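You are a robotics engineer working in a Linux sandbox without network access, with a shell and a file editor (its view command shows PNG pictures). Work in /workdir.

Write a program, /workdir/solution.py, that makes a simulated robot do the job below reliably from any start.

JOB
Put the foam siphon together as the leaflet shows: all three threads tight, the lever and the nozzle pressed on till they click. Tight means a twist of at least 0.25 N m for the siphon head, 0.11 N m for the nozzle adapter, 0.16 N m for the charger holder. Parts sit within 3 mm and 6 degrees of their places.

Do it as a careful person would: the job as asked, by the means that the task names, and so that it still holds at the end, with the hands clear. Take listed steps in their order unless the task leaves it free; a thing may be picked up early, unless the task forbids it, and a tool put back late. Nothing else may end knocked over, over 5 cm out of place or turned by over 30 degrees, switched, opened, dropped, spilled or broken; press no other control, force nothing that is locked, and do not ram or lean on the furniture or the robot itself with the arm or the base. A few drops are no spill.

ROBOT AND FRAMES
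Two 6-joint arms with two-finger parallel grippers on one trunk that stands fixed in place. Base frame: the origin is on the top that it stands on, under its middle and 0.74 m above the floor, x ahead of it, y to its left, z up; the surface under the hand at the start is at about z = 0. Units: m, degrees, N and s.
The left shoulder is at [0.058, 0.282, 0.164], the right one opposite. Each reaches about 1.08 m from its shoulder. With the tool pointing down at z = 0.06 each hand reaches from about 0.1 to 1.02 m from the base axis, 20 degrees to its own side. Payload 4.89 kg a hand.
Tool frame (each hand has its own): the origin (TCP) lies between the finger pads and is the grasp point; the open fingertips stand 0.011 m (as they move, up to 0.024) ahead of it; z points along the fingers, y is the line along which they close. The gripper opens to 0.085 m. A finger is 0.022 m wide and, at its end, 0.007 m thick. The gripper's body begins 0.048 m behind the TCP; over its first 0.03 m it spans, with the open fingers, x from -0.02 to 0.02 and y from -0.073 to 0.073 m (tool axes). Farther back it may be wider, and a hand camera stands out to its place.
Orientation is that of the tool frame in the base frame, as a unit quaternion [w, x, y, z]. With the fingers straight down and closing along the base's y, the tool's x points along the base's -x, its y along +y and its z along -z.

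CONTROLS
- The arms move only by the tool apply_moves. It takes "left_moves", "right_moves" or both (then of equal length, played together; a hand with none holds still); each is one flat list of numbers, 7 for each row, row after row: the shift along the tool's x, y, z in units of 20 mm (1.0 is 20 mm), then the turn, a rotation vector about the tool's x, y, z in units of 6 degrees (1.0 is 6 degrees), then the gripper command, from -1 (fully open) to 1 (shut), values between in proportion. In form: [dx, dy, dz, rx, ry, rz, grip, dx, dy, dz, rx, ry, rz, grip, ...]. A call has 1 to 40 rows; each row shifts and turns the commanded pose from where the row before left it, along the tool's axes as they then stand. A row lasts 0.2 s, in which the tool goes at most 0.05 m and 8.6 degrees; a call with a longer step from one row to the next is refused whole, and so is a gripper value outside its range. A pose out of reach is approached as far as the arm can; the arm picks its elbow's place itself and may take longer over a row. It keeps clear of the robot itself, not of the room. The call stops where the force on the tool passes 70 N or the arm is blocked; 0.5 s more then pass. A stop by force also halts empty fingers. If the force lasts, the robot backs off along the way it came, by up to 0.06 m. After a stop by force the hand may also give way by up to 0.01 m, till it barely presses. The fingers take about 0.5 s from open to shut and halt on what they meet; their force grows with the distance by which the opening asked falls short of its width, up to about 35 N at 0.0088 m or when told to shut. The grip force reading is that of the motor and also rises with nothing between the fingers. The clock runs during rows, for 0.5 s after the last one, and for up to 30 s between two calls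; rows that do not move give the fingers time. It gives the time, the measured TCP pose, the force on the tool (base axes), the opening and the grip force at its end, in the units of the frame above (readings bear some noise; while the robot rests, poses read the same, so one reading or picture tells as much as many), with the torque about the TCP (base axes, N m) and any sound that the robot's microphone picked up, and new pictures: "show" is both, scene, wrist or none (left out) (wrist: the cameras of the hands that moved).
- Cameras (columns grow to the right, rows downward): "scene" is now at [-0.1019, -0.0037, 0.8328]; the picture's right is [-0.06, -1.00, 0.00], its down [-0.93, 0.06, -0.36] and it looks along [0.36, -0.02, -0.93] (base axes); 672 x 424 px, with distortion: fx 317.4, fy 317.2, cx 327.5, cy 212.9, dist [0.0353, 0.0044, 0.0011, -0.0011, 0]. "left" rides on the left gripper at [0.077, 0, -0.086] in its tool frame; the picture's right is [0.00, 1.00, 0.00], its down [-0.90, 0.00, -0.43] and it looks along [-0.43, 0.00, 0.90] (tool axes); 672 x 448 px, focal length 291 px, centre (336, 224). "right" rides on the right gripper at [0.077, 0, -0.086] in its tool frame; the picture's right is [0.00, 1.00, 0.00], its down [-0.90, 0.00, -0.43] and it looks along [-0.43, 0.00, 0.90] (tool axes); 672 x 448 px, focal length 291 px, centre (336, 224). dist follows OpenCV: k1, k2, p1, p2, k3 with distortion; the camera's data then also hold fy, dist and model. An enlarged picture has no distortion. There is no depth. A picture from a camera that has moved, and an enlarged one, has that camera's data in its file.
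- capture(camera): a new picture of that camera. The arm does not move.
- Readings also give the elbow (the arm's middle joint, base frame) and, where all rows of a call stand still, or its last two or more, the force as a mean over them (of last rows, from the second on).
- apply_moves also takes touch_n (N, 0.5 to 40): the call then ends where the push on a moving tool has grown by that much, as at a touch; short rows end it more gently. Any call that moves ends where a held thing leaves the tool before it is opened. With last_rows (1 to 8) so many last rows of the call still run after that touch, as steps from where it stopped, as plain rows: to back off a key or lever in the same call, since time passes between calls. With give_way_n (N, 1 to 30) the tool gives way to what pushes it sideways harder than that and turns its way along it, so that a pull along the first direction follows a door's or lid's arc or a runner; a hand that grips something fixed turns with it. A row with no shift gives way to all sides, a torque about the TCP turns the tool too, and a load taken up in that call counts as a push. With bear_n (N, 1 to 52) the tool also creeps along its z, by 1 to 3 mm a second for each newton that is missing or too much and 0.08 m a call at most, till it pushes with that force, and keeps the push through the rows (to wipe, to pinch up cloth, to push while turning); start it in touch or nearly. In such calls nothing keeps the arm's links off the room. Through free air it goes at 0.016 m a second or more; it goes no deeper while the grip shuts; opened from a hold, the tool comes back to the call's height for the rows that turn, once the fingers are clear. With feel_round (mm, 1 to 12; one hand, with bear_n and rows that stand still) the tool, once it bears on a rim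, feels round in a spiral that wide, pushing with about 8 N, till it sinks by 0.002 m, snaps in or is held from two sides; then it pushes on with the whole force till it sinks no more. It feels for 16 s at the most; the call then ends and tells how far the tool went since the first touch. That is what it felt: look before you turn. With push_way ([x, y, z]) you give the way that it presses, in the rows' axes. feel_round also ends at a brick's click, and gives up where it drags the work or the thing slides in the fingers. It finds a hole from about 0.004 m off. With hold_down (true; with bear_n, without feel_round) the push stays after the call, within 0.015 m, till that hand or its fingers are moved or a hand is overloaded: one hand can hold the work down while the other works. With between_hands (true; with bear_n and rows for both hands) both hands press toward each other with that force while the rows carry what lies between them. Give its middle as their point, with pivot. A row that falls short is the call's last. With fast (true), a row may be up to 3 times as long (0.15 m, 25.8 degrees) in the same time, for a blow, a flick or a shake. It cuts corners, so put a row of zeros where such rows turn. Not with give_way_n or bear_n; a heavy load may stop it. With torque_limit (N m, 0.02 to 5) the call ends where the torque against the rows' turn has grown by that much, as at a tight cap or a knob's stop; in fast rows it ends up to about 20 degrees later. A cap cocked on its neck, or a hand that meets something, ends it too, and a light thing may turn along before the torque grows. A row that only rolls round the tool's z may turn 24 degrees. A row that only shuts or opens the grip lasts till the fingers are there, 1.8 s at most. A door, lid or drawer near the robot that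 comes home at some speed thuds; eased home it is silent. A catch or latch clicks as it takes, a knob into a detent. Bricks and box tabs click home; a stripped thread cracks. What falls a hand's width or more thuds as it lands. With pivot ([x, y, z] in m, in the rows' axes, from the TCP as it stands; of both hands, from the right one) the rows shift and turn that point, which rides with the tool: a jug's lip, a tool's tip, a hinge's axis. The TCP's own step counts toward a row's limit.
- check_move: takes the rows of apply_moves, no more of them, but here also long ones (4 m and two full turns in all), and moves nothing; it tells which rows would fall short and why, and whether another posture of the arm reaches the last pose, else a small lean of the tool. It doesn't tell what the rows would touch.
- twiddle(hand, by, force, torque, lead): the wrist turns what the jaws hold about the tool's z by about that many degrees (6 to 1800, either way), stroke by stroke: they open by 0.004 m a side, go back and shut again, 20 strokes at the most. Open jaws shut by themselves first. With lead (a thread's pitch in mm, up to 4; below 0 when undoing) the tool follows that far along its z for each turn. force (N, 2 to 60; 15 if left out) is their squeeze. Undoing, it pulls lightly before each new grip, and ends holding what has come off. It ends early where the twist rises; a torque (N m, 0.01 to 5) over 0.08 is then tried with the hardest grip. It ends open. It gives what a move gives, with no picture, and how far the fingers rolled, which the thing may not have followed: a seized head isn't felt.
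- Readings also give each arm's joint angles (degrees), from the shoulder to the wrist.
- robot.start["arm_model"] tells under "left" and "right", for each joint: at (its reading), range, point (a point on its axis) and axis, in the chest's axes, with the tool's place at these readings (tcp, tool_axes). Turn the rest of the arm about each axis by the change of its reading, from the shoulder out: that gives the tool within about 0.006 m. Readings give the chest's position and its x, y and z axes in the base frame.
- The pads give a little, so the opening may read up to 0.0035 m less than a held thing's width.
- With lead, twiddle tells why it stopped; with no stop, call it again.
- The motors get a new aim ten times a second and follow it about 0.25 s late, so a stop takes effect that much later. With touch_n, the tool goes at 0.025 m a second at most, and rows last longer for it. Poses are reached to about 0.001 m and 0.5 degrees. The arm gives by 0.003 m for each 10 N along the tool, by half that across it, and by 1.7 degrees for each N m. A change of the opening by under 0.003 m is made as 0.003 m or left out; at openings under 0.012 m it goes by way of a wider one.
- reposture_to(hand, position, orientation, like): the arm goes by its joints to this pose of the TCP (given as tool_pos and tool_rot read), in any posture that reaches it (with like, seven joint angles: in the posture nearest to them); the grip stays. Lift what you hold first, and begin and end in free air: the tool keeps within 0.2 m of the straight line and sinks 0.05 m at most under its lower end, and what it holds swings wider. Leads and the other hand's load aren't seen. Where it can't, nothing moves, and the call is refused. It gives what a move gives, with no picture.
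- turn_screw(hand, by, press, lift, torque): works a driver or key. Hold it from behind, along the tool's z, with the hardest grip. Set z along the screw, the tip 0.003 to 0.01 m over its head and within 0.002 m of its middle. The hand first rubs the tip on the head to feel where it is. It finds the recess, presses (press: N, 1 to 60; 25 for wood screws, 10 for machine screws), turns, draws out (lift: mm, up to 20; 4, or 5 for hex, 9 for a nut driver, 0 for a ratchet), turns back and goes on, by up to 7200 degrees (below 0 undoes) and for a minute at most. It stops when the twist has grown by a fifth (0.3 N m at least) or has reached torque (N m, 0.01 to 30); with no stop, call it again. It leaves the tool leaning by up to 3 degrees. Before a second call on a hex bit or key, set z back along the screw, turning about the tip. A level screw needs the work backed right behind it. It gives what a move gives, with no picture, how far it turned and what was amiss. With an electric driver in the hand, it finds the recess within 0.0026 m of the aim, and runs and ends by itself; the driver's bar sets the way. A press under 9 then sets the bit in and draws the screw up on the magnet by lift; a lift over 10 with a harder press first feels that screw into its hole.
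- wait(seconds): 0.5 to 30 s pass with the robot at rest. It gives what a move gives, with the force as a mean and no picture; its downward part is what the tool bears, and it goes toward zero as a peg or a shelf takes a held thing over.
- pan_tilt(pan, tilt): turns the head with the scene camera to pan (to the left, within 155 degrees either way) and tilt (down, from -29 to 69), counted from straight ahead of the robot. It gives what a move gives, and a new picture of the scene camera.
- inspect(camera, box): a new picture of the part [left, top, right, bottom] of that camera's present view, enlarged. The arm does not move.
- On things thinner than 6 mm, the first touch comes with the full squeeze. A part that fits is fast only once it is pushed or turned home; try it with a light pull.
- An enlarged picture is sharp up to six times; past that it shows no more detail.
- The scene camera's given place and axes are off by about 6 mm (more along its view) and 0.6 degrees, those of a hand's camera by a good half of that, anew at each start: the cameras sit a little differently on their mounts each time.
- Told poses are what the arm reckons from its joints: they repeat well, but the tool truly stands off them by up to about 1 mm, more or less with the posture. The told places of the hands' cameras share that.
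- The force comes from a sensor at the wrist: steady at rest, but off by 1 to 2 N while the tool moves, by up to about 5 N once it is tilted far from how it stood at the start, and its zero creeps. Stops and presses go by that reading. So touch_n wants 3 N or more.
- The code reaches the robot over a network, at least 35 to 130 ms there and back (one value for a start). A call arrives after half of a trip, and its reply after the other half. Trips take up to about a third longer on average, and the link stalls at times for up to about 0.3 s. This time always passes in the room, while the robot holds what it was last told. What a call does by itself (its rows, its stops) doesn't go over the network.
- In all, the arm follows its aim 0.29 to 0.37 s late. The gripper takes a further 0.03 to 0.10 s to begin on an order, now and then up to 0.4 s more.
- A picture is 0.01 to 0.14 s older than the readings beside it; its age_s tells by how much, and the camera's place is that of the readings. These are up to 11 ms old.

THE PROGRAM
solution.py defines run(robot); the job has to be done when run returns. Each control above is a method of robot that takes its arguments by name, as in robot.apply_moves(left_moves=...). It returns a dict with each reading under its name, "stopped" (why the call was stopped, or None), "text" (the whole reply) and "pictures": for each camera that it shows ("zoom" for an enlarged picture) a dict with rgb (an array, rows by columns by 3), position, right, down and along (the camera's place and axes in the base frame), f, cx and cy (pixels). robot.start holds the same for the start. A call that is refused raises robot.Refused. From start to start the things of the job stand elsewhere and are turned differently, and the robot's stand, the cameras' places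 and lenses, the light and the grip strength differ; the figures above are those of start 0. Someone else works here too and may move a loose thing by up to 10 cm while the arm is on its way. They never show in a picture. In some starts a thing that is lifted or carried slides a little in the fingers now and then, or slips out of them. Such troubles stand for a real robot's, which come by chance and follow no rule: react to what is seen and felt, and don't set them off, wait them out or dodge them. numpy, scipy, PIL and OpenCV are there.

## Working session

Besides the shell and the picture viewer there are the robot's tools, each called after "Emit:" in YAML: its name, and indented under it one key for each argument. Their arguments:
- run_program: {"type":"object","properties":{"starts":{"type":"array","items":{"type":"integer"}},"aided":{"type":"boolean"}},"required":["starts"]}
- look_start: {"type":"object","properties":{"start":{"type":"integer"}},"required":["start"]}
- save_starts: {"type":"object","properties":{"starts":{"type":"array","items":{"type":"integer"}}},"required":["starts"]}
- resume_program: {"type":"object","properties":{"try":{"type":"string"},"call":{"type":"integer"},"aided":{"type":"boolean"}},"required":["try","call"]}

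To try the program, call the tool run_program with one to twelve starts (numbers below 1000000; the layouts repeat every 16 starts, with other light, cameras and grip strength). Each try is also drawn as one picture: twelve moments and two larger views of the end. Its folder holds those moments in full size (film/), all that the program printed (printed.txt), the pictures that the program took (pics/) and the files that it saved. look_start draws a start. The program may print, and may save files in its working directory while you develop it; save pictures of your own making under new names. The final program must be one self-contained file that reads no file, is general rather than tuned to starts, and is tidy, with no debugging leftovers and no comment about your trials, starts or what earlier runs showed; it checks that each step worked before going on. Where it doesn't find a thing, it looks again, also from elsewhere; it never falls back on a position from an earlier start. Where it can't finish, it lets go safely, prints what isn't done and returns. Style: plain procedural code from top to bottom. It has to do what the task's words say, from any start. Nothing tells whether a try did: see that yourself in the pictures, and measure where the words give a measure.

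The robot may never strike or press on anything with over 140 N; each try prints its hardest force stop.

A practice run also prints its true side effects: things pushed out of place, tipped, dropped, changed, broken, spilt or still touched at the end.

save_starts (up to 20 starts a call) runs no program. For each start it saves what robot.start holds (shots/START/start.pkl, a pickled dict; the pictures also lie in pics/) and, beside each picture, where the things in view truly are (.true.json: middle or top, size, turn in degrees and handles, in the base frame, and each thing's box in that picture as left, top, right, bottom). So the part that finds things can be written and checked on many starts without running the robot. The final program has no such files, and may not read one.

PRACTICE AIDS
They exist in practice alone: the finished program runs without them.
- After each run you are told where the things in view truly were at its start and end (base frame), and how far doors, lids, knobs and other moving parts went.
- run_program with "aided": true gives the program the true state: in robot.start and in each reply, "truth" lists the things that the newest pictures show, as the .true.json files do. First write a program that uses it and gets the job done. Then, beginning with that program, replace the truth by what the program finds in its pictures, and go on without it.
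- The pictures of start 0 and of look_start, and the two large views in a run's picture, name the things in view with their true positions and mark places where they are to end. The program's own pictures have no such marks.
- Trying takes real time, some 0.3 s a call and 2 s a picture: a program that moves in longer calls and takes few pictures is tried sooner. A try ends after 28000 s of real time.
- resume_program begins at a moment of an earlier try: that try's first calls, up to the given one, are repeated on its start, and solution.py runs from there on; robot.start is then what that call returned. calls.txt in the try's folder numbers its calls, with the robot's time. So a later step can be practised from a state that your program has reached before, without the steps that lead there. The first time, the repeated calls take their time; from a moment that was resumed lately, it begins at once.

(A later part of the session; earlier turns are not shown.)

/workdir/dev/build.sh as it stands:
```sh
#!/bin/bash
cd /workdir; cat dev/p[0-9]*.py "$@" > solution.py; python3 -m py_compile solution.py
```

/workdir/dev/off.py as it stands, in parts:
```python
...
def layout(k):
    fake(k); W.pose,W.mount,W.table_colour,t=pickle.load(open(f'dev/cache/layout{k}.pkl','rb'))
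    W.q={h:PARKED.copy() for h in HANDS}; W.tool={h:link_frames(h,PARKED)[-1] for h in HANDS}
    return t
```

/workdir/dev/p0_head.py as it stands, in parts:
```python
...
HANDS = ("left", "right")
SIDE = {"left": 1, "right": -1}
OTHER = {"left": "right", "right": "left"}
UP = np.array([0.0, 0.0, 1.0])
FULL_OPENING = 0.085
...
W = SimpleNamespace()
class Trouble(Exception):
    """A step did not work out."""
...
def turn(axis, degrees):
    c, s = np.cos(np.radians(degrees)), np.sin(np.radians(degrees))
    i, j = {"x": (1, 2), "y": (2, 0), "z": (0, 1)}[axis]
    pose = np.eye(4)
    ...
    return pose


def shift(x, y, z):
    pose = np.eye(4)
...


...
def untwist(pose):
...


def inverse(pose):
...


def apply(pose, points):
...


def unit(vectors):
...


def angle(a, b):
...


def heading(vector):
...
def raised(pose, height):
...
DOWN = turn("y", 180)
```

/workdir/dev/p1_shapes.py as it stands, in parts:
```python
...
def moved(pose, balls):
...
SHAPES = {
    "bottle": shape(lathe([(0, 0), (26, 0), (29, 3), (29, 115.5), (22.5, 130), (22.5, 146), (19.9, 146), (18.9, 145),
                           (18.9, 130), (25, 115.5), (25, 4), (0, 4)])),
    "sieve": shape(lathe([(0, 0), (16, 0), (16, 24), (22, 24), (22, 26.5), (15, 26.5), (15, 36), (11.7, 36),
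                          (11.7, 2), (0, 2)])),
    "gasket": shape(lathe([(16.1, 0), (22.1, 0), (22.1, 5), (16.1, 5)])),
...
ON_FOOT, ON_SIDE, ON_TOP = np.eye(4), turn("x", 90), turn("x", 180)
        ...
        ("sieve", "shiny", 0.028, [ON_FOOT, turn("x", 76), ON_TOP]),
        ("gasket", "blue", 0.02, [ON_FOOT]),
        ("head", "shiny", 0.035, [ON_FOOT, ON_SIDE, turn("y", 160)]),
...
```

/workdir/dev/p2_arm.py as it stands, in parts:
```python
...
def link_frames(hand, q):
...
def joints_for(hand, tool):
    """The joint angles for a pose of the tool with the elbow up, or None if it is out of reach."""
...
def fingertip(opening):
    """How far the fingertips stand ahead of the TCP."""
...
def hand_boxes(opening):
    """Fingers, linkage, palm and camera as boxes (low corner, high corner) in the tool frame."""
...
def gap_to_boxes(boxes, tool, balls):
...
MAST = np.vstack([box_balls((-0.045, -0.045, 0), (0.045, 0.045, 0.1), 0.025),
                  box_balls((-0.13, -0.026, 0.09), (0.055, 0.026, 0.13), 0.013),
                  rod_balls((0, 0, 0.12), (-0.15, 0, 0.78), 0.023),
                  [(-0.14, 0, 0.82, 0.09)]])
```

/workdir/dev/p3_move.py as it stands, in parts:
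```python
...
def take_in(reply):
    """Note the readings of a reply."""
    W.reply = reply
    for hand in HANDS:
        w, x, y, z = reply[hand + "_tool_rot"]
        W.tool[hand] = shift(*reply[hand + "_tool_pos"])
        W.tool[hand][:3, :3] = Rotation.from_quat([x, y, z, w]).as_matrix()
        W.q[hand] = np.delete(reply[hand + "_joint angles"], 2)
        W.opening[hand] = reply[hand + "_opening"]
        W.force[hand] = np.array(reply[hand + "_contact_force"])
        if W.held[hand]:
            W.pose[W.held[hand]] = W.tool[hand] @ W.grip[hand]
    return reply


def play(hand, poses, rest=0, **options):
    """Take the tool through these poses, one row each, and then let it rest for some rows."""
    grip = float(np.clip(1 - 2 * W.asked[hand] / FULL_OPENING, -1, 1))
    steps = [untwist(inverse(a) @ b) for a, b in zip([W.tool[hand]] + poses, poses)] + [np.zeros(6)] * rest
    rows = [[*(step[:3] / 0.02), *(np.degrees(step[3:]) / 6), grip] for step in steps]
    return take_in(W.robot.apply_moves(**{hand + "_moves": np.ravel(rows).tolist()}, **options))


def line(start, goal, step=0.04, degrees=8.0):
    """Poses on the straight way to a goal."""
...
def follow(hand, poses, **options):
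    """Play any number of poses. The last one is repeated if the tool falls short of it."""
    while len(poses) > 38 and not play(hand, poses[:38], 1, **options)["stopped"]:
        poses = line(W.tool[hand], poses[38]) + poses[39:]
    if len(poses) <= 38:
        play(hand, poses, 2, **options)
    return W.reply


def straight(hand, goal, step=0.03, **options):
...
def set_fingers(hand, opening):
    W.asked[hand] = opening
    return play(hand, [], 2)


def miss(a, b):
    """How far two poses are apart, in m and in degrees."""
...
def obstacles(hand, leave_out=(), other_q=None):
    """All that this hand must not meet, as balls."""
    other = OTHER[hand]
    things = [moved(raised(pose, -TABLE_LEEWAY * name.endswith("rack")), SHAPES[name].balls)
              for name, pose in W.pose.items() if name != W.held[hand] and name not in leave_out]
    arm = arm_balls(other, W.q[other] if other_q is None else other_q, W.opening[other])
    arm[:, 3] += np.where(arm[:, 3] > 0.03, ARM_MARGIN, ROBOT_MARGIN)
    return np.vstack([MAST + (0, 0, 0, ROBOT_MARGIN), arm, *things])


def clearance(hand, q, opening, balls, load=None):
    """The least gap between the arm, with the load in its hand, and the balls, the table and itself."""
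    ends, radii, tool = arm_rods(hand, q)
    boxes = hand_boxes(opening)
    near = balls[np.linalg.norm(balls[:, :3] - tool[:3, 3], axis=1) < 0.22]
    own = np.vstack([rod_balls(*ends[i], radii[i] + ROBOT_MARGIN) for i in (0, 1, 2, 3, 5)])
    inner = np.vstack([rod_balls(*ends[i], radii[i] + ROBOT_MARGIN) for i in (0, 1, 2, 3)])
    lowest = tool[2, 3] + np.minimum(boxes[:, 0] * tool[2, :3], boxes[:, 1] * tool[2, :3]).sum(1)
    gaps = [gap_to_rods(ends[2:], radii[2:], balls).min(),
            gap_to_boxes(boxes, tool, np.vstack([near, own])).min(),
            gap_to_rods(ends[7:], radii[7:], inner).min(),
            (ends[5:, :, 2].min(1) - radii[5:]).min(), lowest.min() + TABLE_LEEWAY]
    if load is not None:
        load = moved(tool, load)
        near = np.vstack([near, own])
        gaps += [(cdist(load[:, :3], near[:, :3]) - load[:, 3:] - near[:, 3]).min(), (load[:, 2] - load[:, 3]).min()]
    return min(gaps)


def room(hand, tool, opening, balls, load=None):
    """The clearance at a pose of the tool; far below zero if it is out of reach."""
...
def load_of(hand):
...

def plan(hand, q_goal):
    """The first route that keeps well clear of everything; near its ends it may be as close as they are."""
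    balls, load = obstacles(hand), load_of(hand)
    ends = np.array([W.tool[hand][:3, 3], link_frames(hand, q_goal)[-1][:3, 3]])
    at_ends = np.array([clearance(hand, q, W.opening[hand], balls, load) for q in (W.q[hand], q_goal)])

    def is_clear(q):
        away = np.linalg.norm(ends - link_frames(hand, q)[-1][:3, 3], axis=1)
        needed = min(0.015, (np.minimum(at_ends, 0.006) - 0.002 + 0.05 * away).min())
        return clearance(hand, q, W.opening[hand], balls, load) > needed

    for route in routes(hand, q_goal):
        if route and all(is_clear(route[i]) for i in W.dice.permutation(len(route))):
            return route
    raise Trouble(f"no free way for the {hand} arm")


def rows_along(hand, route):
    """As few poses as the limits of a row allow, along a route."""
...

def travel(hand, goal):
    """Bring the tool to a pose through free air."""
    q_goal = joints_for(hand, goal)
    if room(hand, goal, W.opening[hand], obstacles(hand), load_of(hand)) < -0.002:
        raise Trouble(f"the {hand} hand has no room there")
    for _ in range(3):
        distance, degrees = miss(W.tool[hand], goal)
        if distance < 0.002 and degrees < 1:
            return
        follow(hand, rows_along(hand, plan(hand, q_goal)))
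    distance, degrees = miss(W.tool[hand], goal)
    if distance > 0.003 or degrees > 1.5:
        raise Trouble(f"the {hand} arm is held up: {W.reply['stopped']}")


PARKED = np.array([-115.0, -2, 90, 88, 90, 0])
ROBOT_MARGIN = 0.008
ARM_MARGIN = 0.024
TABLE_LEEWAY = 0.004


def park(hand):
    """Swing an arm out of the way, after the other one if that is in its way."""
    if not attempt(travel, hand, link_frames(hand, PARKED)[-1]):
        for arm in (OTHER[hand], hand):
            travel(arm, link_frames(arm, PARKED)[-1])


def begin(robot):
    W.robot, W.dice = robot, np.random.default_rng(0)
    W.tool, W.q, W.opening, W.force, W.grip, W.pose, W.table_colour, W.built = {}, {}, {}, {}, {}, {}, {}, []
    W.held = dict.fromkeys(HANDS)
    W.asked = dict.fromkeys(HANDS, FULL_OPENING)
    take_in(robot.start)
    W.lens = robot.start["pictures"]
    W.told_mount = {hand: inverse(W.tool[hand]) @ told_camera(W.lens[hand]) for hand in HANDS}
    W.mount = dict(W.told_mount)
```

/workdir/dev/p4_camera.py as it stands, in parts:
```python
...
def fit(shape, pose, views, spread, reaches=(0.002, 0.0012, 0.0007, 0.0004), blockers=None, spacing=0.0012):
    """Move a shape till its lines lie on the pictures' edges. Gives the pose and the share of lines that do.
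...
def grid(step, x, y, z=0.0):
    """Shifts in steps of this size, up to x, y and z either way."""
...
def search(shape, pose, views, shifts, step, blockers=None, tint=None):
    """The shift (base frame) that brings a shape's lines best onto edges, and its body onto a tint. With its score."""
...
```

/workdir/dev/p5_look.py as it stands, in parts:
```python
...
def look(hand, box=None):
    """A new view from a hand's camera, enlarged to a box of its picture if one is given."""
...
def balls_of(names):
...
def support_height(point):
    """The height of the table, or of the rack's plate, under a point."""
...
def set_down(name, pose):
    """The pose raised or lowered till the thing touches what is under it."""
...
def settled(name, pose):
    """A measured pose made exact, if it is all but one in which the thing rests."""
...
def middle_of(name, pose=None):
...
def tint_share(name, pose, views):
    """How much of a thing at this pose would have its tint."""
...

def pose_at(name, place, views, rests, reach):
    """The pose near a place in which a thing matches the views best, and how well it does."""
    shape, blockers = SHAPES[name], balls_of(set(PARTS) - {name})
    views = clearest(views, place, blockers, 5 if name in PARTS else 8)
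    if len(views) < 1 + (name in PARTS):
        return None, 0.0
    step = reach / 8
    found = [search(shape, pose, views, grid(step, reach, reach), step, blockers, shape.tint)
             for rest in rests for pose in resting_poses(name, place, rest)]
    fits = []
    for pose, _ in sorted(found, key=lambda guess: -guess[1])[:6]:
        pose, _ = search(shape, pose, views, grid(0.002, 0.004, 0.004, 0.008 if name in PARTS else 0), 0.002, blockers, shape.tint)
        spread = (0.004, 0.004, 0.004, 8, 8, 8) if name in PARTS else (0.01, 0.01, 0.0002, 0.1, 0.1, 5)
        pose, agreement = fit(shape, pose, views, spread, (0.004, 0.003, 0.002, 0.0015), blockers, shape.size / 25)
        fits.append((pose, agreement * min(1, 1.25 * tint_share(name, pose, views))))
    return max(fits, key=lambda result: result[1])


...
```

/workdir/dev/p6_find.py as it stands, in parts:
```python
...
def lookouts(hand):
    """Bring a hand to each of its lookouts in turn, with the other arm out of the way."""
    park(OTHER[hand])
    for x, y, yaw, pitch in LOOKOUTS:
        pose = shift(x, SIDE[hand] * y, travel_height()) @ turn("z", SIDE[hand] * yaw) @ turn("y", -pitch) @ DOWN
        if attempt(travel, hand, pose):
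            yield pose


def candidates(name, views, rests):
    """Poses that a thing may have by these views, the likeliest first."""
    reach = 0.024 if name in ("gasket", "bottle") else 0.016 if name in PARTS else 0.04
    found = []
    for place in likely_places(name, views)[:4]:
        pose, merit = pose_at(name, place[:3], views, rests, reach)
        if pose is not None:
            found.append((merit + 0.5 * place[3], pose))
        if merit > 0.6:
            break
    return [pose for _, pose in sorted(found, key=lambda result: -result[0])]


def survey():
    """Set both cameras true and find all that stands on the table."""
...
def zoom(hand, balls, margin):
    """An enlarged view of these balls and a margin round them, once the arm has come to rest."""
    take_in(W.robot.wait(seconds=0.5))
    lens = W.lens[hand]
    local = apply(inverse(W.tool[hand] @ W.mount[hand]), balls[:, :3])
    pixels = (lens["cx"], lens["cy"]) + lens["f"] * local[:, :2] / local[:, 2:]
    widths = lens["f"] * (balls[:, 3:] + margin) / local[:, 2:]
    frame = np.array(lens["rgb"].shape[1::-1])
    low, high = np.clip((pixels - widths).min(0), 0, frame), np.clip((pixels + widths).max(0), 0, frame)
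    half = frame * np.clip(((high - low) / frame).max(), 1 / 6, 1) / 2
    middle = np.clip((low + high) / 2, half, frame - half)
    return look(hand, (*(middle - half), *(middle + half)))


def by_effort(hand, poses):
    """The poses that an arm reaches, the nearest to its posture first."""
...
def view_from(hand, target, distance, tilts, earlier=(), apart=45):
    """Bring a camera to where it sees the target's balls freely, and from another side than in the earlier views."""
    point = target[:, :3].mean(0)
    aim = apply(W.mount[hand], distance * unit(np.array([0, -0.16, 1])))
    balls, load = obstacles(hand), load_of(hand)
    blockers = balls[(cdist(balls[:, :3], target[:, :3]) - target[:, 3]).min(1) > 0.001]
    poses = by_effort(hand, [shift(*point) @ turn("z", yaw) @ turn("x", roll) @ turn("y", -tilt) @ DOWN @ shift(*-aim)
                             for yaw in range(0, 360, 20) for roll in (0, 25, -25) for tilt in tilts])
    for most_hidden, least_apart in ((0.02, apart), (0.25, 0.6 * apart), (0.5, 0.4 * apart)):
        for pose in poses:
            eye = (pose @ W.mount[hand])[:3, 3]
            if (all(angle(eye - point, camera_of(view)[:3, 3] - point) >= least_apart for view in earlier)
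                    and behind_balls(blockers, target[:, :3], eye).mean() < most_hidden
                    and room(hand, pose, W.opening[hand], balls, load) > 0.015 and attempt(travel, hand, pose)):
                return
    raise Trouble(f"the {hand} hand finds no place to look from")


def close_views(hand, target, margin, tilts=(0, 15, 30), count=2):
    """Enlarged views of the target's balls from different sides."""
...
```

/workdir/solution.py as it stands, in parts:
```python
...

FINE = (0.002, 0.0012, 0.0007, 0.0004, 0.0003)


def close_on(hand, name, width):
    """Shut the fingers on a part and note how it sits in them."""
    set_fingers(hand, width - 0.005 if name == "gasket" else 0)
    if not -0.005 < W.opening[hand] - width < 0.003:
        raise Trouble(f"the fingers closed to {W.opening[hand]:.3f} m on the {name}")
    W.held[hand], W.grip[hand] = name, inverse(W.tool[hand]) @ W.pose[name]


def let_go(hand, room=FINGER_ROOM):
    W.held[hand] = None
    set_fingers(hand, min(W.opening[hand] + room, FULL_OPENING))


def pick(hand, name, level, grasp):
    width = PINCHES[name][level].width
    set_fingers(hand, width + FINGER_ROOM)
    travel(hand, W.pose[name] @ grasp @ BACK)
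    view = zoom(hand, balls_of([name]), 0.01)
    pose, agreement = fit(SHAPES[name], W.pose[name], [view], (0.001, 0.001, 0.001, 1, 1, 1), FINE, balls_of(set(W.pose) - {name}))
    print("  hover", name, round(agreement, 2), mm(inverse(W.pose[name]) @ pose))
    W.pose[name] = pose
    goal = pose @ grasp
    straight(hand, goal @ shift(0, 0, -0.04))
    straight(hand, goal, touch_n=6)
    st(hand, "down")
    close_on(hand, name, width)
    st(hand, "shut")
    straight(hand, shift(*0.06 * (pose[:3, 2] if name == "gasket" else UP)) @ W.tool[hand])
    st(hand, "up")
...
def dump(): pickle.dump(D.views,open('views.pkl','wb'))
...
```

```bash
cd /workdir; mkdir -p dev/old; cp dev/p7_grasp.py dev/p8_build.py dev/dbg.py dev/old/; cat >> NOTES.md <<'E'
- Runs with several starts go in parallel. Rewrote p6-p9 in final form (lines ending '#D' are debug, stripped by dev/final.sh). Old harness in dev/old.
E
python3 - <<'E'
s=open('dev/p3_move.py').read()
s=s.replace('''    W.reply = reply
    for hand in HANDS:''','''    W.reply = reply
    W.heard += str(reply.get("heard", ""))
    for hand in HANDS:''')
s=s.replace('''        W.force[hand] = np.array(reply[hand + "_contact_force"])
''','')
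s=s.replace('''def play(hand, poses, rest=0, **options):
    """Take the tool through these poses, one row each, and then let it rest for some rows."""
    grip = float(np.clip(1 - 2 * W.asked[hand] / FULL_OPENING, -1, 1))
    steps = [untwist(inverse(a) @ b) for a, b in zip([W.tool[hand]] + poses, poses)] + [np.zeros(6)] * rest
    rows = [[*(step[:3] / 0.02), *(np.degrees(step[3:]) / 6), grip] for step in steps]
    return take_in(W.robot.apply_moves(**{hand + "_moves": np.ravel(rows).tolist()}, **options))
''','''def send(hand, steps, **options):
    """Move a tool by these steps (shift and rotation vector), one row each, with its fingers as they are asked to be."""
    grip = float(np.clip(1 - 2 * W.asked[hand] / FULL_OPENING, -1, 1))
    rows = [[*(step[:3] / 0.02), *(np.degrees(step[3:]) / 6), grip] for step in steps]
    reply = take_in(W.robot.apply_moves(**{hand + "_moves": np.ravel(rows).tolist()}, **options))
    if W.held[hand] and "left the tool" in (reply["stopped"] or ""):
        check_load(hand)
    return reply


def play(hand, poses, rest=2, **options):
    """Take the tool through these poses, and then let it rest for some rows."""
    steps = [untwist(inverse(a) @ b) for a, b in zip([W.tool[hand]] + poses, poses)]
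    return send(hand, steps + [np.zeros(6)] * rest, **options)
''')
s=s.replace('''    """Play any number of poses. The last one is repeated if the tool falls short of it."""
    while len(poses) > 38 and not play(hand, poses[:38], 1, **options)["stopped"]:
        poses = line(W.tool[hand], poses[38]) + poses[39:]
    if len(poses) <= 38:
        play(hand, poses, 2, **options)
    return W.reply
''','''    """Play any number of poses. Tells whether the arm was stopped on the way."""
    while len(poses) > 38:
        if play(hand, poses[:38], 1, **options)["stopped"]:
            return True
        poses = line(W.tool[hand], poses[38]) + poses[39:]
    return bool(play(hand, poses, **options)["stopped"])
''')
s=s.replace("    return play(hand, [], 2)\n","    return play(hand, [])\n")
s=s.replace('''    things = [moved(raised(pose, -TABLE_LEEWAY * name.endswith("rack")), SHAPES[name].balls)
              for name, pose in W.pose.items() if name != W.held[hand] and name not in leave_out]
''','''    things = balls_of(name for name in W.pose if name != W.held[hand] and name not in leave_out)
''')
s=s.replace("return np.vstack([MAST + (0, 0, 0, ROBOT_MARGIN), arm, *things])","return np.vstack([MAST + (0, 0, 0, ROBOT_MARGIN), arm, things[np.abs(things[:, 2] - PLATE / 2) > 1e-4]])")
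s=s.replace("(ends[5:, :, 2].min(1) - radii[5:]).min(), lowest.min() + TABLE_LEEWAY]","(ends[5:, :, 2].min(1) - radii[5:]).min() - PLATE, (lowest - FLOORS).min()]")
s=s.replace("TABLE_LEEWAY = 0.004\n","PLATE = 0.008\nFLOORS = np.array([-0.006, -0.006, PLATE, PLATE] * 2 + [PLATE] * 4)\n")
s=s.replace("    W.tool, W.q, W.opening, W.force, W.grip, W.pose, W.table_colour, W.built = {}, {}, {}, {}, {}, {}, {}, []\n","    W.tool, W.q, W.opening, W.grip, W.pose, W.table_colour = {}, {}, {}, {}, {}, {}\n    W.built, W.heard, W.holder = [], \"\", None\n")
open('dev/p3_move.py','w').write(s)

s=open('dev/p5_look.py').read()
s=s.replace('''def pose_at(name, place, views, rests, reach):
    """The pose near a place in which a thing matches the views best, and how well it does."""''','''def poses_at(name, place, views, rests, reach):
    """The poses near a place in which a thing matches the views best, each with its merit."""''')
s=s.replace("        return None, 0.0\n","        return []\n")
s=s.replace('''min(1, 1.25 * tint_share(name, pose, views))))
    return max(fits, key=lambda result: result[1])''','''min(1, 1.25 * tint_share(name, pose, views))))
    return sorted(fits, key=lambda result: -result[1])''')
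open('dev/p5_look.py','w').write(s)

s=open('dev/p6_find.py').read()
s=s.replace('''        pose, merit = pose_at(name, place[:3], views, rests, reach)
        if pose is not None:
            found.append((merit + 0.5 * place[3], pose))
        if merit > 0.6:
            break
''','''        best = poses_at(name, place[:3], views, rests, reach)[:1]
        found += [(merit + 0.5 * place[3], pose) for pose, merit in best]
        if best and best[0][1] > 0.6:
            break
''')
s=s.replace('''    """An enlarged view of these balls and a margin round them, once the arm has come to rest."""
    take_in(W.robot.wait(seconds=0.5))
''','''    """An enlarged view of these balls and a margin round them."""
''')
s+='''

FINE = (0.002, 0.0012, 0.0007, 0.0004, 0.0003)
NOTHING = np.zeros((0, 4))


def seen_closely(hand, name):
    """Measure a part from two sides, where it is thought to be. Tells whether it is there."""
    shape, blockers = SHAPES[name], balls_of(set(W.pose) - {name})
    views = close_views(hand, balls_of([name]), 0.02)
    guesses = [pose for pose, _ in poses_at(name, middle_of(name), views, shape.rests, 0.01)]
    guesses.append(search(shape, W.pose[name], views, grid(0.002, 0.008, 0.008, 0.008), 0.002, blockers)[0])
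    fits = [fit(shape, pose, views, (0.003, 0.003, 0.003, 8, 8, 8), (0.003, *FINE[:3]), blockers) for pose in guesses]
    pose, agreement = max(fits, key=lambda result: result[1])
    if agreement > 0.45:
        W.pose[name] = settled(name, pose)
    note("close", name, np.round(sorted(a for _, a in fits)[::-1], 2), views=views)  #D
    return agreement > 0.45


def hunt(name):
    """Look over the whole table for a lost thing, from ever more places. Gives the poses that it may have."""
    views, tried = [], []
    last_seen = W.pose[name][1, 3] if name in W.pose else 0
    for hand in sorted(HANDS, key=lambda hand: SIDE[hand] * last_seen):
        views += [look(hand) for _ in lookouts(hand)]
        for pose in candidates(name, views, SHAPES[name].rests)[:2 if hand == views[0].hand else 4]:
            if all(np.linalg.norm(middle_of(name, pose) - place) > 0.005 for place in tried):
                tried.append(middle_of(name, pose))
                yield hand, pose
'''
open('dev/p6_find.py','w').write(s)

s=open('dev/p1_shapes.py').read()
s=s.replace('''("gasket", "blue", 0.02, [ON_FOOT]),''','''("gasket", "blue", 0.02, [ON_FOOT, turn("x", 28), ON_SIDE]),''')
open('dev/p1_shapes.py','w').write(s)
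E
cat > dev/p7_grasp.py <<'E'


# ---------------------------------------------------------------- picking up and handing over

def pinch(frame, width, past, flat=True):
    """A place for the fingers: they close on a width (mm) along the frame's y and reach this far past its origin."""
    return SimpleNamespace(frame=frame, width=width / 1000, past=past / 1000, spins=range(0, 360, 180 if flat else 10))


def round_pinch(height, width, past):
    return pinch(shift(0, 0, height / 1000), width, past, False)


def end_pinch(length, past):
    return pinch(shift(0, 0, length / 2000) @ ON_SIDE, length, past)


# A part is put in by its first pinch, from above. From any other, it is handed over to the one before.
PINCHES = {
    "sieve": [round_pinch(33, 30, 5), round_pinch(6, 32, 8)],
    "gasket": [round_pinch(2.5, 44.2, 12.5)],
    "head": [round_pinch(28, 58, 12), round_pinch(0, 58, 5)],
    "valve": [round_pinch(20, 12.2, 4.5), round_pinch(1, 7, 4)],
    "adapter": [round_pinch(20, 20.8, 6), round_pinch(3, 20.8, 7)],
    "lever": [pinch(shift(0, -0.005, 0.01) @ turn("z", 90), 16, 6),
              pinch(SHAPES["lever"].solids[1].pose @ shift(0, -0.034, 0) @ turn("y", 90) @ turn("z", 90), 4.2, 6.5),
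              pinch(shift(0, 0, 0.008) @ turn("z", 90), 16, 5)],
    "charger": [round_pinch(50, 17.8, 10), round_pinch(24, 17.8, 7)],
    "holder": [round_pinch(50, 30, 10), round_pinch(20, 30, 10)],
    "nozzle": [round_pinch(26, 15.6, 8), round_pinch(4, 15.6, 6)]}
# A part that lies too near something tall for that is first moved away, by any of those pinches or from end to end.
END_PINCHES = {"valve": [end_pinch(24, 4)], "adapter": [end_pinch(36, 7)], "lever": [end_pinch(16, 6)],
               "charger": [end_pinch(65, 6)], "holder": [end_pinch(60, 10)], "nozzle": [end_pinch(42, 6)]}
MOVE_ONLY = -1
FINGER_ROOM = 0.011
BACK = shift(0, 0, -0.06)


def grasps(place, level):
    """The poses of the tool, in a part's frame, for a pinch."""
    leans = range(-180, 180, 15) if level else (0, 15, -15, 30, -30)
    rolls = (0, 10, -10) if level == MOVE_ONLY and len(place.spins) == 2 else (0,)
    return [place.frame @ turn("z", spin) @ turn("y", lean) @ turn("x", roll) @ DOWN
            @ shift(0, 0, place.past - fingertip(place.width)) for lean in leans for spin in place.spins for roll in rolls]


def hand_edges(opening):
    """Points along the edges of a hand's boxes, as balls."""
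    shares = np.array([np.roll((share, a, b), k) for share in np.linspace(0, 1, 8)
                       for a, b, k in itertools.product((0, 1), (0, 1), range(3))])
    boxes = hand_boxes(opening)
    points = (boxes[:, :1] + shares * (boxes[:, 1:] - boxes[:, :1])).reshape(-1, 3)
    return np.c_[points, np.zeros(len(points))]


def next_grasps(name, level, grasp):
    """How the other hand can take over a part that is held by a grasp at this level, the roomiest ways first."""
    giving, taking = PINCHES[name][level], PINCHES[name][level - 1]
    held = np.vstack([moved(grasp, hand_edges(giving.width + FINGER_ROOM)), SHAPES[name].balls - (0, 0, 0, 0.001)])
    boxes, found = hand_boxes(taking.width + FINGER_ROOM), []
    for other in grasps(taking, level - 1):
        if 55 < angle(grasp[:3, 2], other[:3, 2]) < 140:
            gap = min(gap_to_boxes(boxes, other @ shift(0, 0, -back), held).min() for back in (0, 0.015))
            lean = min(angle(other[:3, 2], side * taking.frame[:3, 2]) for side in (1, -1))
            found += [(min(gap, 0.005) - 0.0001 * lean, other)] if gap > 0.002 else []
    return [other for _, other in sorted(found, key=lambda item: -item[0])]


def above_support(tool, width, gap=0.0015):
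    """The pose drawn back along the fingers, if need be, till their tips clear the table or the rack."""
    reach = (width + FINGER_ROOM) / 2 + 0.005
    tips = apply(tool, list(itertools.product((-0.011, 0.011), (-reach, reach), [fingertip(width)])))
    lacking = max(support_height(tip) + gap - tip[2] for tip in tips)
    return tool @ shift(0, 0, max(lacking, 0) / tool[2, 2])


def ways_to_pick(name):
    """Hand, level, pinch and grasp for each way to pick a part up as it lies, the best first."""
    pose = W.pose[name]
    own = moved(pose, SHAPES[name].balls) - (0, 0, 0, 0.003)
    balls = {hand: np.vstack([obstacles(hand, [name], PARKED), own]) for hand in HANDS}
    for level, places in [(level, [place]) for level, place in enumerate(PINCHES[name])] \
            + [(MOVE_ONLY, PINCHES[name] + END_PINCHES.get(name, []))]:
        ways = []
        for place, grasp in ((place, grasp) for place in places for grasp in grasps(place, level)):
            tool = pose @ grasp
            lean = angle(tool[:3, 2], -UP)
            if lean > 48 or abs(tool[2, 1]) > (0.4 if level == 0 else 0.2):
                continue
            tool = above_support(tool, place.width)
            drawn_back = miss(tool, pose @ grasp)[0]
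            for hand in HANDS if drawn_back < place.past + 0.0002 * lean - 0.0005 else ():
                gap = min(room(hand, tool @ way, place.width + FINGER_ROOM, balls[hand]) for way in (np.eye(4), BACK))
                if gap > 0.001:
                    q = joints_for(hand, tool)
                    cost = lean + 3000 * drawn_back - 8000 * min(gap, 0.004) + 0.03 * abs(q[5]) + 0.1 * abs(q[2] - 95)
                    ways.append((cost + 0.02 * np.abs(q - W.q[hand])[0], hand, place, inverse(pose) @ tool))
        for _, hand, place, grasp in sorted(ways, key=lambda way: way[0]):
            if level < 1 or next_grasps(name, level, grasp):
                yield hand, level, place, grasp


def joined(poses):
    """One shape made of several parts at these poses."""
    return shape(*[SimpleNamespace(**{**vars(solid), "pose": pose @ solid.pose})
                   for name, pose in poses.items() for solid in SHAPES[name].solids])


def check_load(hand):
    """See that the load is still in the fingers, and follow it if it has slid."""
    name = W.held[hand]
    pads = shift(0, 0, fingertip(W.opening[hand]) - 0.005)
    load = joined({name: inverse(pads) @ W.grip[hand]})
    view = zoom(hand, moved(W.tool[hand] @ pads, load.balls), 0.012)
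    frame = view.tool @ pads
    pose, agreement = fit(load, frame, [view], (0.0002, 0.0003, 0.0002, 0.3, 0.3, 0.3), FINE[1:], NOTHING, 0.0008)
    slides = grid(0.001, 0.01, 0, 0.012) @ frame[:3, :3].T
    guesses = sorted((search(load, frame @ turn("y", tilt), [view], slides, 0.001, NOTHING) for tilt in range(-40, 41, 8)),
                     key=lambda guess: -guess[1])
    fits = [fit(load, guess, [view], (0.003, 0.0005, 0.003, 4 if name == "gasket" else 0.5, 5, 0.5), FINE, NOTHING, 0.0008)
            for guess in [frame] + [guess for guess, _ in guesses[:3]]]
    slid = max(fits, key=lambda result: result[1])
    note("load", name, round(agreement, 2), round(slid[1], 2), mm(inverse(frame) @ slid[0]), views=[view])  #D
    if slid[1] > agreement + 0.12:
        pose, agreement = slid
    if agreement < 0.3 or W.opening[hand] < 0.002:
        W.held[hand], W.pose[name] = None, set_down(name, W.pose[name])
        raise Trouble(f"the {name} has left the fingers")
    W.grip[hand] = inverse(view.tool) @ pose @ inverse(pads) @ W.grip[hand]
    W.pose[name] = W.tool[hand] @ W.grip[hand]


def squeeze_lightly(hand, width):
    """Close the fingers just so far that they hold a soft ring, which would twist out of a firm grip."""
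    asked = width - 0.0011
    for _ in range(6):
        force = set_fingers(hand, asked)[hand + "_gripper_force"]
        note("light", asked, force, W.opening[hand])  #D
        if 0.8 < force < 2.8 or W.opening[hand] < width - 0.004:
            return
        asked += np.clip((force - 1.7) / 5000, -0.0003, 0.001)
        set_fingers(hand, width + 0.004)


def close_on(hand, name, place):
    """Shut the fingers on a part, which centres it between them."""
    if name == "gasket":
        squeeze_lightly(hand, place.width)
    else:
        set_fingers(hand, 0)
    if not -0.004 < W.opening[hand] - place.width < 0.003:
        raise Trouble(f"the fingers closed to {W.opening[hand]:.3f} m on the {name}")
    grip = inverse(W.tool[hand]) @ W.pose[name]
    W.held[hand], W.grip[hand] = name, shift(0, -(grip @ place.frame)[1, 3], 0) @ grip


def let_go(hand, width=FINGER_ROOM):
    """Open the fingers a little and draw the hand back."""
    W.held[hand] = None
    set_fingers(hand, min(W.opening[hand] + width, FULL_OPENING))
    straight(hand, W.tool[hand] @ BACK)


def reach_in(hand, goal, distance=0.03):
    """Go along the fingers to a pose, the last of the way ready to stop at a touch."""
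    straight(hand, goal @ shift(0, 0, -distance))
    straight(hand, goal, touch_n=5)
    if miss(W.tool[hand], goal)[0] > 0.002:
        straight(hand, W.tool[hand] @ BACK)
        raise Trouble(f"the {hand} hand met something on its way in")


def pick(hand, name, place, grasp):
    set_fingers(hand, place.width + FINGER_ROOM)
    travel(hand, W.pose[name] @ grasp @ BACK)
    frame = shift(*middle_of(name))
    pose, agreement = fit(joined({name: inverse(frame) @ W.pose[name]}), frame, [zoom(hand, balls_of([name]), 0.01)],
                          (0.0015, 0.0015, 0.0001, 0.1, 0.1, 2), FINE, balls_of(set(W.pose) - {name}))
    note("hover", name, round(agreement, 2), mm(inverse(frame) @ pose), views=[D.last])  #D
    if agreement < 0.33:
        raise Trouble(f"the {name} is no longer where it was")
    W.pose[name] = pose @ inverse(frame) @ W.pose[name]
    reach_in(hand, W.pose[name] @ grasp)
    close_on(hand, name, place)
    straight(hand, W.tool[hand] @ BACK, 0.04)
    check_load(hand)


def ways_to_meet(giver, grasp, opening):
    """Poses for the giver's tool at which the other hand can take its load by this grasp, the lowest first."""
    taker, name = OTHER[giver], W.held[giver]
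    giving = inverse(W.grip[giver])
    frame = shift(*SHAPES[name].middle)
    frame[:3, 1], frame[:3, 2] = unit(giving[:3, 2] - grasp[:3, 2]), -unit(giving[:3, 2] + grasp[:3, 2])
    frame[:3, 0] = np.cross(frame[:3, 1], frame[:3, 2])
    for height in np.linspace(0.1, 0.4, 500):
        x, y, yaw, lean, tip = W.dice.uniform(-1, 1, 5) * (0.11, 0.22, 50, 35, 15) + (0.33, 0, 90 + 90 * SIDE[giver], 0, 0)
        pose = shift(x, y, height) @ turn("z", yaw) @ turn("y", lean) @ turn("x", tip) @ inverse(frame)
        tools = {giver: pose @ giving, taker: pose @ grasp}
        q = {hand: [joints_for(hand, tools[hand] @ way) for way in (np.eye(4), BACK)] for hand in HANDS}
        if all(a is not None and b is not None and np.abs(a - b).max() < 20 for a, b in q.values()):
            if all(clearance(hand, q[hand][1], opening, obstacles(hand, [name], q[OTHER[hand]][0])) > 0.003
                   and clearance(hand, q[hand][0], opening, obstacles(hand, [name], PARKED)) > 0.02 for hand in HANDS):
                yield tools[giver]


def meet(giver, level):
    """Bring the giver's load in front of the other hand. Gives the grasp by which that can take it."""
    taker, name = OTHER[giver], W.held[giver]
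    for grasp in next_grasps(name, level, inverse(W.grip[giver]))[:24:2]:
        for tool in itertools.islice(ways_to_meet(giver, grasp, W.asked[taker]), 2):
            if reached(giver, tool) and reached(taker, W.pose[name] @ grasp @ BACK):
                return grasp
    raise Trouble(f"no way to hand the {name} over")


def hand_over(giver, level):
    taker, name = OTHER[giver], W.held[giver]
    place = PINCHES[name][level - 1]
    set_fingers(taker, place.width + FINGER_ROOM)
    grasp = meet(giver, level)
    views = [zoom(hand, balls_of([name]), 0.01) for hand in (taker, giver)]
    pose, agreement = fit(SHAPES[name], W.pose[name], views, (0.003, 0.003, 0.003, 4, 4, 4), (0.003, 0.002, 0.0012), NOTHING)
    note("meet", name, round(agreement, 2), mm(inverse(W.pose[name]) @ pose), views=views)  #D
    if agreement < 0.55 or miss(pose, W.pose[name])[0] > 0.004:
        raise Trouble(f"the {name} has slid in the fingers")
    pose, _ = fit(SHAPES[name], pose, views[:1], (0.0004, 0.0004, 0.0004, 0.1, 0.1, 0.1), FINE[1:], NOTHING)
    W.grip[giver] = inverse(W.tool[giver]) @ pose
    reach_in(taker, pose @ grasp, 0.035)
    close_on(taker, name, place)
    let_go(giver)
    check_load(taker)


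def lay_down(hand):
    """Put the load on the table, where there is the most room."""
    name, grasp = W.held[hand], inverse(W.grip[hand])
    rest = min(SHAPES[name].rests, key=lambda rest: (rest @ grasp)[2, 2])
    things = np.vstack([MAST, balls_of(set(W.pose) - {name})])
    spots = grid(0.02, 0.14, 0.32) + (0.3, 0, 0)
    free = (cdist(spots[:, :2], things[:, :2]) - things[:, 3] - 0.08 * (things[:, 2] > 0.06)).min(1)
    for spot in spots[np.argsort(-np.minimum(free, 0.06) + 0.1 * np.abs(spots - (0.3, 0, 0)).sum(1))[:20]]:
        poses = [set_down(name, shift(*spot) @ turn("z", yaw) @ rest @ shift(*-SHAPES[name].middle)) for yaw in range(0, 360, 30)]
        for tool in by_effort(hand, [above_support(pose @ grasp, W.opening[hand], 0.0005) for pose in poses]):
            if room(hand, tool, W.opening[hand] + FINGER_ROOM, obstacles(hand)) > 0.003 and reached(hand, tool @ BACK):
                straight(hand, tool @ shift(0, 0, -0.02))
                straight(hand, tool, 0.002, touch_n=4)
                let_go(hand)
                return
    raise Trouble(f"no room to lay the {name} down")


def locate(name):
    """Find out just how a part lies, hunting for it if it isn't where it was."""
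    if name in W.pose:
        hand = next(ways_to_pick(name), ("left" if W.pose[name][1, 3] > 0 else "right",))[0]
        park(OTHER[hand])
        set_fingers(hand, FULL_OPENING)
        if seen_closely(hand, name):
            return
    for hand, W.pose[name] in hunt(name):
        if seen_closely(hand, name):
            return
    W.pose.pop(name, None)
    raise Trouble(f"the {name} is nowhere to be seen")


def fetch(name):
    """Get a part into one hand by its first pinch. Gives that hand."""
    for _ in range(3):
        locate(name)
        hand, level, place, grasp = next(ways_to_pick(name), (None,) * 4)
        if hand is None:
            raise Trouble(f"no way to take hold of the {name}")
        note("way", hand, level, round(angle((W.pose[name] @ grasp)[:3, 2], -UP)), round(place.width * 1000))  #D
        park(OTHER[hand])
        pick(hand, name, place, grasp)
        if level == MOVE_ONLY:
            lay_down(hand)
            continue
        for level in range(level, 0, -1):
            hand_over(hand, level)
            hand = OTHER[hand]
        return hand
    raise Trouble(f"the {name} can't be got into a fit grip")
E
cat > dev/p8_build.py <<'E'


# ---------------------------------------------------------------- building

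def seat(base, x, y, mouth, rest, home, pitch=0.0, torque=0.0):
    """Where a part goes on its base (mm): its foot passes the mouth, comes to rest, and is screwed or pressed home."""
    return SimpleNamespace(base=base, axis=shift(x / 1000, y / 1000, 0), mouth=mouth / 1000, rest=rest / 1000,
                           home=home / 1000, pitch=pitch / 1000, torque=torque)


SEATS = {"sieve": seat("bottle", 0, 0, 146, 122, 122),
         "gasket": seat("sieve", 0, 0, 36, 26.5, 26.5),
         "head": seat("bottle", 0, 0, 158, 140, 133, 2, 0.25),
         "valve": seat("head", -15.3, 0, 48, 34, 34),
         "adapter": seat("head", -15.3, 0, 58, 41.5, 37, 1.5, 0.11),
         "lever": seat("head", -3, -20.5, 42, 35.2, 34),
         "charger": seat("head", 15, 0, 56, 34, 34),
         "holder": seat("head", 15, 0, 100, 52, 46, 1.5, 0.16),
         "nozzle": seat("adapter", 0, 0, 36, 28, 26)}
STROKE_ROOM = 0.007


def on_axis(name, height, spin=0):
    """The pose of a part at some height on the axis of its seat."""
    place = SEATS[name]
    return W.pose[place.base] @ place.axis @ shift(0, 0, height) @ turn("z", spin)


def height_of(name):
    return (inverse(on_axis(name, 0)) @ W.pose[name])[2, 3]


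def move_siphon(change):
    for name in W.built:
        W.pose[name] = change @ W.pose[name]


def siphon_top():
    balls = balls_of(W.built)
    return balls[balls[:, 2] > 0.135]


def siphon_seen(view, spins=(0, 6, -6), leave_out=()):
    """Measure where the siphon stands and how its head is turned. Tells whether it is there."""
    top = on_axis("sieve", 0) @ turn("z", heading(W.pose["head"][:3, 0]) if "head" in W.built else 0)
    siphon = joined({name: inverse(top) @ W.pose[name] for name in W.built if name not in leave_out})
    blockers = balls_of(set(W.pose) - set(W.built) | set(leave_out))
    guess, _ = max((search(siphon, top @ turn("z", spin), [view], grid(0.001, 0.008, 0.008), 0.001, blockers)
                    for spin in (spins if "head" in W.built else [0])), key=lambda result: result[1])
    pose, agreement = fit(siphon, guess, [view], (0.003, 0.003, 0.00002, 0.01, 0.01, 3 if "head" in W.built else 0.01), FINE, blockers)
    note("siphon", round(agreement, 2), mm(inverse(top) @ pose)[[0, 1, 5]], views=[view])  #D
    if agreement > 0.33:
        move_siphon(pose @ inverse(top))
    return agreement > 0.33


def find_siphon():
    for hand, pose in hunt("bottle"):
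        if pose[2, 2] > 0.95:
            move_siphon(shift(*(pose[:2, 3] - W.pose["bottle"][:2, 3]), 0))
            view_from(hand, siphon_top(), 0.18, (0, 15))
            if siphon_seen(zoom(hand, siphon_top(), 0.012), range(0, 360, 6)):
                return
    raise Trouble("the bottle is nowhere to be seen standing")


def ways_to_hold(hand):
    """Poses in which a hand can hold the bottle from the side with its camera underneath, the roomiest first."""
    balls = obstacles(hand, (), PARKED)
    poses = [shift(*W.pose["bottle"][:2, 3], height) @ turn("z", yaw) @ turn("y", -tilt) @ DOWN @ shift(0, 0, -0.01)
             for tilt, height in ((72, 0.08), (62, 0.06), (70, 0.095)) for yaw in range(0, 360, 10)]
    gaps = [min(room(hand, pose @ way, FULL_OPENING, balls) for way in (np.eye(4), BACK)) for pose in poses]
    return [poses[i] for i in np.argsort(gaps)[::-1] if gaps[i] > 0.005]


def straight_grasp(name):
    return grasps(PINCHES[name][0], 0)[0]


def free_stroke(hand, name, balls):
    """The first and last spin of the longest clockwise stroke that has room, up to half a turn."""
    opening, grasp, best, run = PINCHES[name][0].width + STROKE_ROOM, straight_grasp(name), [0], []
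    for spin in range(360, -361, -10):
        q = joints_for(hand, on_axis(name, SEATS[name].home, spin) @ grasp)
        if q is None or abs(q[5]) > 160 or clearance(hand, q, opening, balls) < 0.001:
            run = []
        else:
            run = (run + [spin])[-19:]
        best = run if len(run) > len(best) else best
    return best[0], best[-1]


def hover_height(name):
    """A height on its axis at which a part passes over all of the siphon."""
    over = balls_of(W.built)[:, 2].max() + 0.03 - on_axis(name, 0)[2, 3]
    return max(SEATS[name].mouth + 0.05, over)


def work_plans(hand, name, grasp, holding):
    """The ways to work on a part's seat with one hand while the other may hold the bottle, the best first."""
    other, place, plans = OTHER[hand], SEATS[name], []
    opening = PINCHES[name][0].width + STROKE_ROOM
    for hold in ways_to_hold(other)[:30] if holding else [None]:
        balls = obstacles(hand, W.built, PARKED if hold is None else joints_for(other, hold))
        balls = np.vstack([balls, balls_of(set(W.built) - {name}) - (0, 0, 0, 0.002)])
        stroke = free_stroke(hand, name, balls) if place.torque else (180, 0)
        for spin in [0] if name == "lever" else range(0, 360, 10 if name == "nozzle" else 20):
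            down = on_axis(name, place.home + 0.012 * (name == "gasket"), spin) @ grasp
            hover = on_axis(name, hover_height(name), spin) @ grasp @ shift(-0.04, 0, 0)
            q, q_hover = joints_for(hand, down), joints_for(hand, hover)
            if q is not None and q_hover is not None and np.abs(q - q_hover).max() < 40 and stroke[0] - stroke[1] > 25:
                gaps = clearance(hand, q, opening, balls), clearance(hand, q_hover, opening, balls, load_of(hand))
                if gaps[0] > 0.001 and gaps[1] > 0.005:
                    merit = stroke[0] - stroke[1] + 20000 * min(gaps[0], 0.004) + 2000 * min(gaps[1], 0.02) - 0.2 * abs(q[5])
                    plans.append(SimpleNamespace(merit=merit, hand=hand, spin=spin, hover=hover, hold=hold, stroke=stroke))
    return sorted(plans, key=lambda plan: -plan.merit)


def hold_bottle(hand, pose):
    reach_in(hand, pose, 0.05)
    W.holder = hand
    set_fingers(hand, 0)
    if abs(W.opening[hand] - 0.057) > 0.004:
        raise Trouble(f"the fingers closed to {W.opening[hand]:.3f} m on the bottle")


def release_bottle():
    if W.holder:
        let_go(W.holder, FULL_OPENING)
        W.holder = None


def get_ready(name, holding):
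    """Bring a hand over a part's seat, the one with the part if there is one, and the other to the bottle. Gives the plan."""
    hands = [hand for hand in HANDS if W.held[hand]] or HANDS
    for _ in range(4):
        plans = [plan for hand in hands for plan in
                 work_plans(hand, name, inverse(W.grip[hand]) if W.held[hand] else straight_grasp(name), holding)]
        if not plans:
            break
        plan = plans[int(W.dice.integers(len(plans))) if _ else 0]
        hand, other, stand = plan.hand, OTHER[plan.hand], W.pose["bottle"][:3, 3].copy()
        note("plan", name, len(plans), hand, plan.spin, plan.stroke)  #D
        if not holding or not reached(hand, plan.hover):
            park(other)
        if not reached(hand, plan.hover):
            continue
        if not siphon_seen(zoom(hand, siphon_top(), 0.012)):
            find_siphon()
            continue
        if not holding:
            return plan
        hold = shift(*(W.pose["bottle"][:3, 3] - stand)) @ plan.hold
        set_fingers(other, FULL_OPENING)
        if reached(other, hold @ BACK):
            hold_bottle(other, hold)
            if not siphon_seen(zoom(hand, siphon_top(), 0.012)):
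                raise Trouble("the siphon has moved")
            return plan
    raise Trouble(f"no room to work on the {name}")


def put_in(name, plan):
    """Lower the held part into its seat and let it go."""
    hand, place = plan.hand, SEATS[name]
    check_load(hand)

    def tool_at(height):
        return on_axis(name, height, plan.spin) @ inverse(W.grip[hand])

    lowest = place.rest - 0.003
    if name == "gasket":
        reach = W.opening[hand] / 2
        tips = [(x, y, fingertip(2 * reach)) for x in (-0.008, 0.008) for y in (-reach, reach)]
        lowest = place.rest + 0.001 - min(0, apply(inverse(W.grip[hand]), tips)[:, 2].min())
    straight(hand, tool_at(hover_height(name)))
    straight(hand, tool_at(place.mouth + 0.025))
    straight(hand, tool_at(max(place.mouth + 0.003, lowest)), touch_n=4)
    W.heard = ""
    straight(hand, tool_at(lowest), 0.002, touch_n=4)
    note("in", name, mm(inverse(on_axis(name, 0, plan.spin)) @ W.pose[name]))  #D
    if height_of(name) > max(place.rest, lowest) + 0.003 and W.holder:
        play(hand, [], 4, bear_n=10, feel_round=3, push_way=(W.tool[hand][:3, :3].T @ -UP).tolist())
        note("felt", name, mm(inverse(on_axis(name, 0, plan.spin)) @ W.pose[name]), extra())  #D
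    if height_of(name) > max(place.rest, lowest) + 0.003:
        straight(hand, tool_at(hover_height(name)))
        raise Trouble(f"the {name} caught on a rim")
    let_go(hand, STROKE_ROOM)
    W.built.append(name)
    W.pose[name] = on_axis(name, place.rest, plan.spin)


def check_seat(hand, name, highest):
    """See that a part sits straight in its seat, no higher than this."""
    place, shape = SEATS[name], SHAPES[name]
    view = zoom(hand, siphon_top(), 0.012)
    spins = range(0, 360, 6) if name == "head" else (0, 6, -6)
    if name == "head":
        W.pose[name] = on_axis(name, min(highest, place.rest))
    if not siphon_seen(view, spins, () if name == "head" else [name]):
        raise Trouble("the siphon can't be made out")
    blockers = NOTHING if name == "gasket" else balls_of(set(W.pose) - {name, place.base, "sieve", "gasket", "valve", "charger"} | {"bottle"})
    spin = heading((inverse(on_axis(name, 0)) @ W.pose[name])[:3, 0])
    guess, _ = search(shape, on_axis(name, place.rest, spin), [view], grid(0.0005, 0, 0, 0.012), 0.001, blockers)
    pose, agreement = fit(shape, guess, [view], (0.0004, 0.0004, 0.002, 1, 1, 1), FINE[1:], blockers)
    W.pose[name] = pose
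    height = height_of(name)
    note("seat", name, round(agreement, 2), mm(inverse(on_axis(name, 0, spin)) @ pose), views=[view])  #D
    if agreement < 0.25 or height > place.rest + 0.003:
        W.built.remove(name)
        raise Trouble(f"the {name} doesn't sit in its seat")
    W.pose[name] = on_axis(name, place.rest if highest > place.home else place.home, spin)
    if height > highest + 0.002:
        W.pose[name] = on_axis(name, height, spin)
        raise Trouble(f"the {name} isn't home")


def roll(hand, degrees, rate, drop=0.0, rest=0, **options):
    """Set the fingers as asked and roll the tool, clockwise as seen from above. Gives how far it got."""
    before, count = W.q[hand][5], int(np.ceil(abs(degrees) / rate))
    step = np.array([0, 0, drop, 0, 0, np.radians(degrees)]) / count
    send(hand, [0 * step] * (options.pop("regrip", True)) + [step] * count + [0 * step] * rest, **options)
    return abs(W.q[hand][5] - before)


def screw(name, plan):
    """Screw a part down stroke by stroke, quickly while it runs freely, and tighten it by small steps."""
    hand, place, pinch = plan.hand, SEATS[name], PINCHES[name][0]
    length = plan.stroke[0] - plan.stroke[1]
    left = 360 * (height_of(name) - place.home) / place.pitch
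    start = on_axis(name, height_of(name), plan.stroke[0]) @ straight_grasp(name)
    set_fingers(hand, pinch.width + STROKE_ROOM)
    travel(hand, start @ BACK)
    reach_in(hand, start)
    q_start, jams, strongest = W.q[hand][5], 0, 0.0

    def go_back():
        W.asked[hand] = pinch.width + STROKE_ROOM
        if abs(W.q[hand][5] - q_start) > 2:
            roll(hand, -abs(W.q[hand][5] - q_start), 24, rest=1)
        W.asked[hand] = 0

    while True:
        go_back()
        degrees, rate = (min(length, left - 60), 24) if left > 90 else (length, 8)
        left -= roll(hand, degrees, rate, place.pitch * degrees / 360 * (left > -100), torque_limit=0.1 + 0.06 * (rate > 8))
        note("stroke", round(left), W.reply[hand + "_moment"], W.reply[hand + "_contact_force"], W.opening[hand], extra()[:60], quiet=not W.reply["stopped"])  #D
        if abs(W.opening[hand] - pinch.width) > 0.004 or left < -720:
            let_go(hand, STROKE_ROOM)
            raise Trouble(f"the {name} doesn't take the thread")
        jams += bool(W.reply["stopped"])
        if W.reply["stopped"] and (left < 200 or jams > 4):
            break
    curve = []  #D
    for _ in range(1 + 100 // length + 1):
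        go_back()
        idle = W.reply[hand + "_moment"][2]
        set_fingers(hand, 0)
        while strongest < 2.2 * place.torque and abs(W.q[hand][5] - q_start) < min(length - 4, 70):
            roll(hand, 4, 4, rest=2, regrip=False)
            strongest = max(strongest, W.reply[hand + "_moment"][2] - idle)
            curve.append(round(W.reply[hand + "_moment"][2] - idle, 2))  #D
        if strongest > 1.6 * place.torque:
            break
    note("tight", name, round(left), curve)  #D
    let_go(hand, STROKE_ROOM)
    if strongest < 1.25 * place.torque:
        raise Trouble(f"the {name} isn't tight")


def press(name, plan):
    """Press a part home with the shut fingers, as hard as it takes to click."""
    hand, grasp = plan.hand, straight_grasp(name)
    top = SHAPES[name].solids[0].box[1, 2]
    above = on_axis(name, height_of(name) + top + 0.004, plan.spin) @ shift(0, grasp[1, 3] * 0.6, 0) @ shift(*-grasp[:3, 3]) @ grasp
    above = above @ shift(0, 0, -fingertip(0))
    set_fingers(hand, 0)
    travel(hand, above @ shift(0, 0, -0.04))
    reach_in(hand, above, 0.02)
    for force, step in ((18, 0.001), (30, 0.001), (40, 0.001), (40, 0.0025)):
        straight(hand, above @ shift(0, 0, 0.024), step, touch_n=force)
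        note("press", force, mm(inverse(above) @ W.tool[hand])[2], W.heard)  #D
        if "snap" in W.heard:
            break
    straight(hand, above @ shift(0, 0, -0.04))
    if "snap" not in W.heard:
        raise Trouble(f"the {name} didn't click")


def add_part(name, steady):
    """Do one step of the leaflet, or what is left of it. The other hand steadies the bottle if asked to."""
    place = SEATS[name]
    if name not in W.built:
        fetch(name)
    plan = get_ready(name, steady or place.rest > place.home)
    if name not in W.built:
        put_in(name, plan)
    check_seat(plan.hand, name, place.rest)
    if place.torque:
        screw(name, plan)
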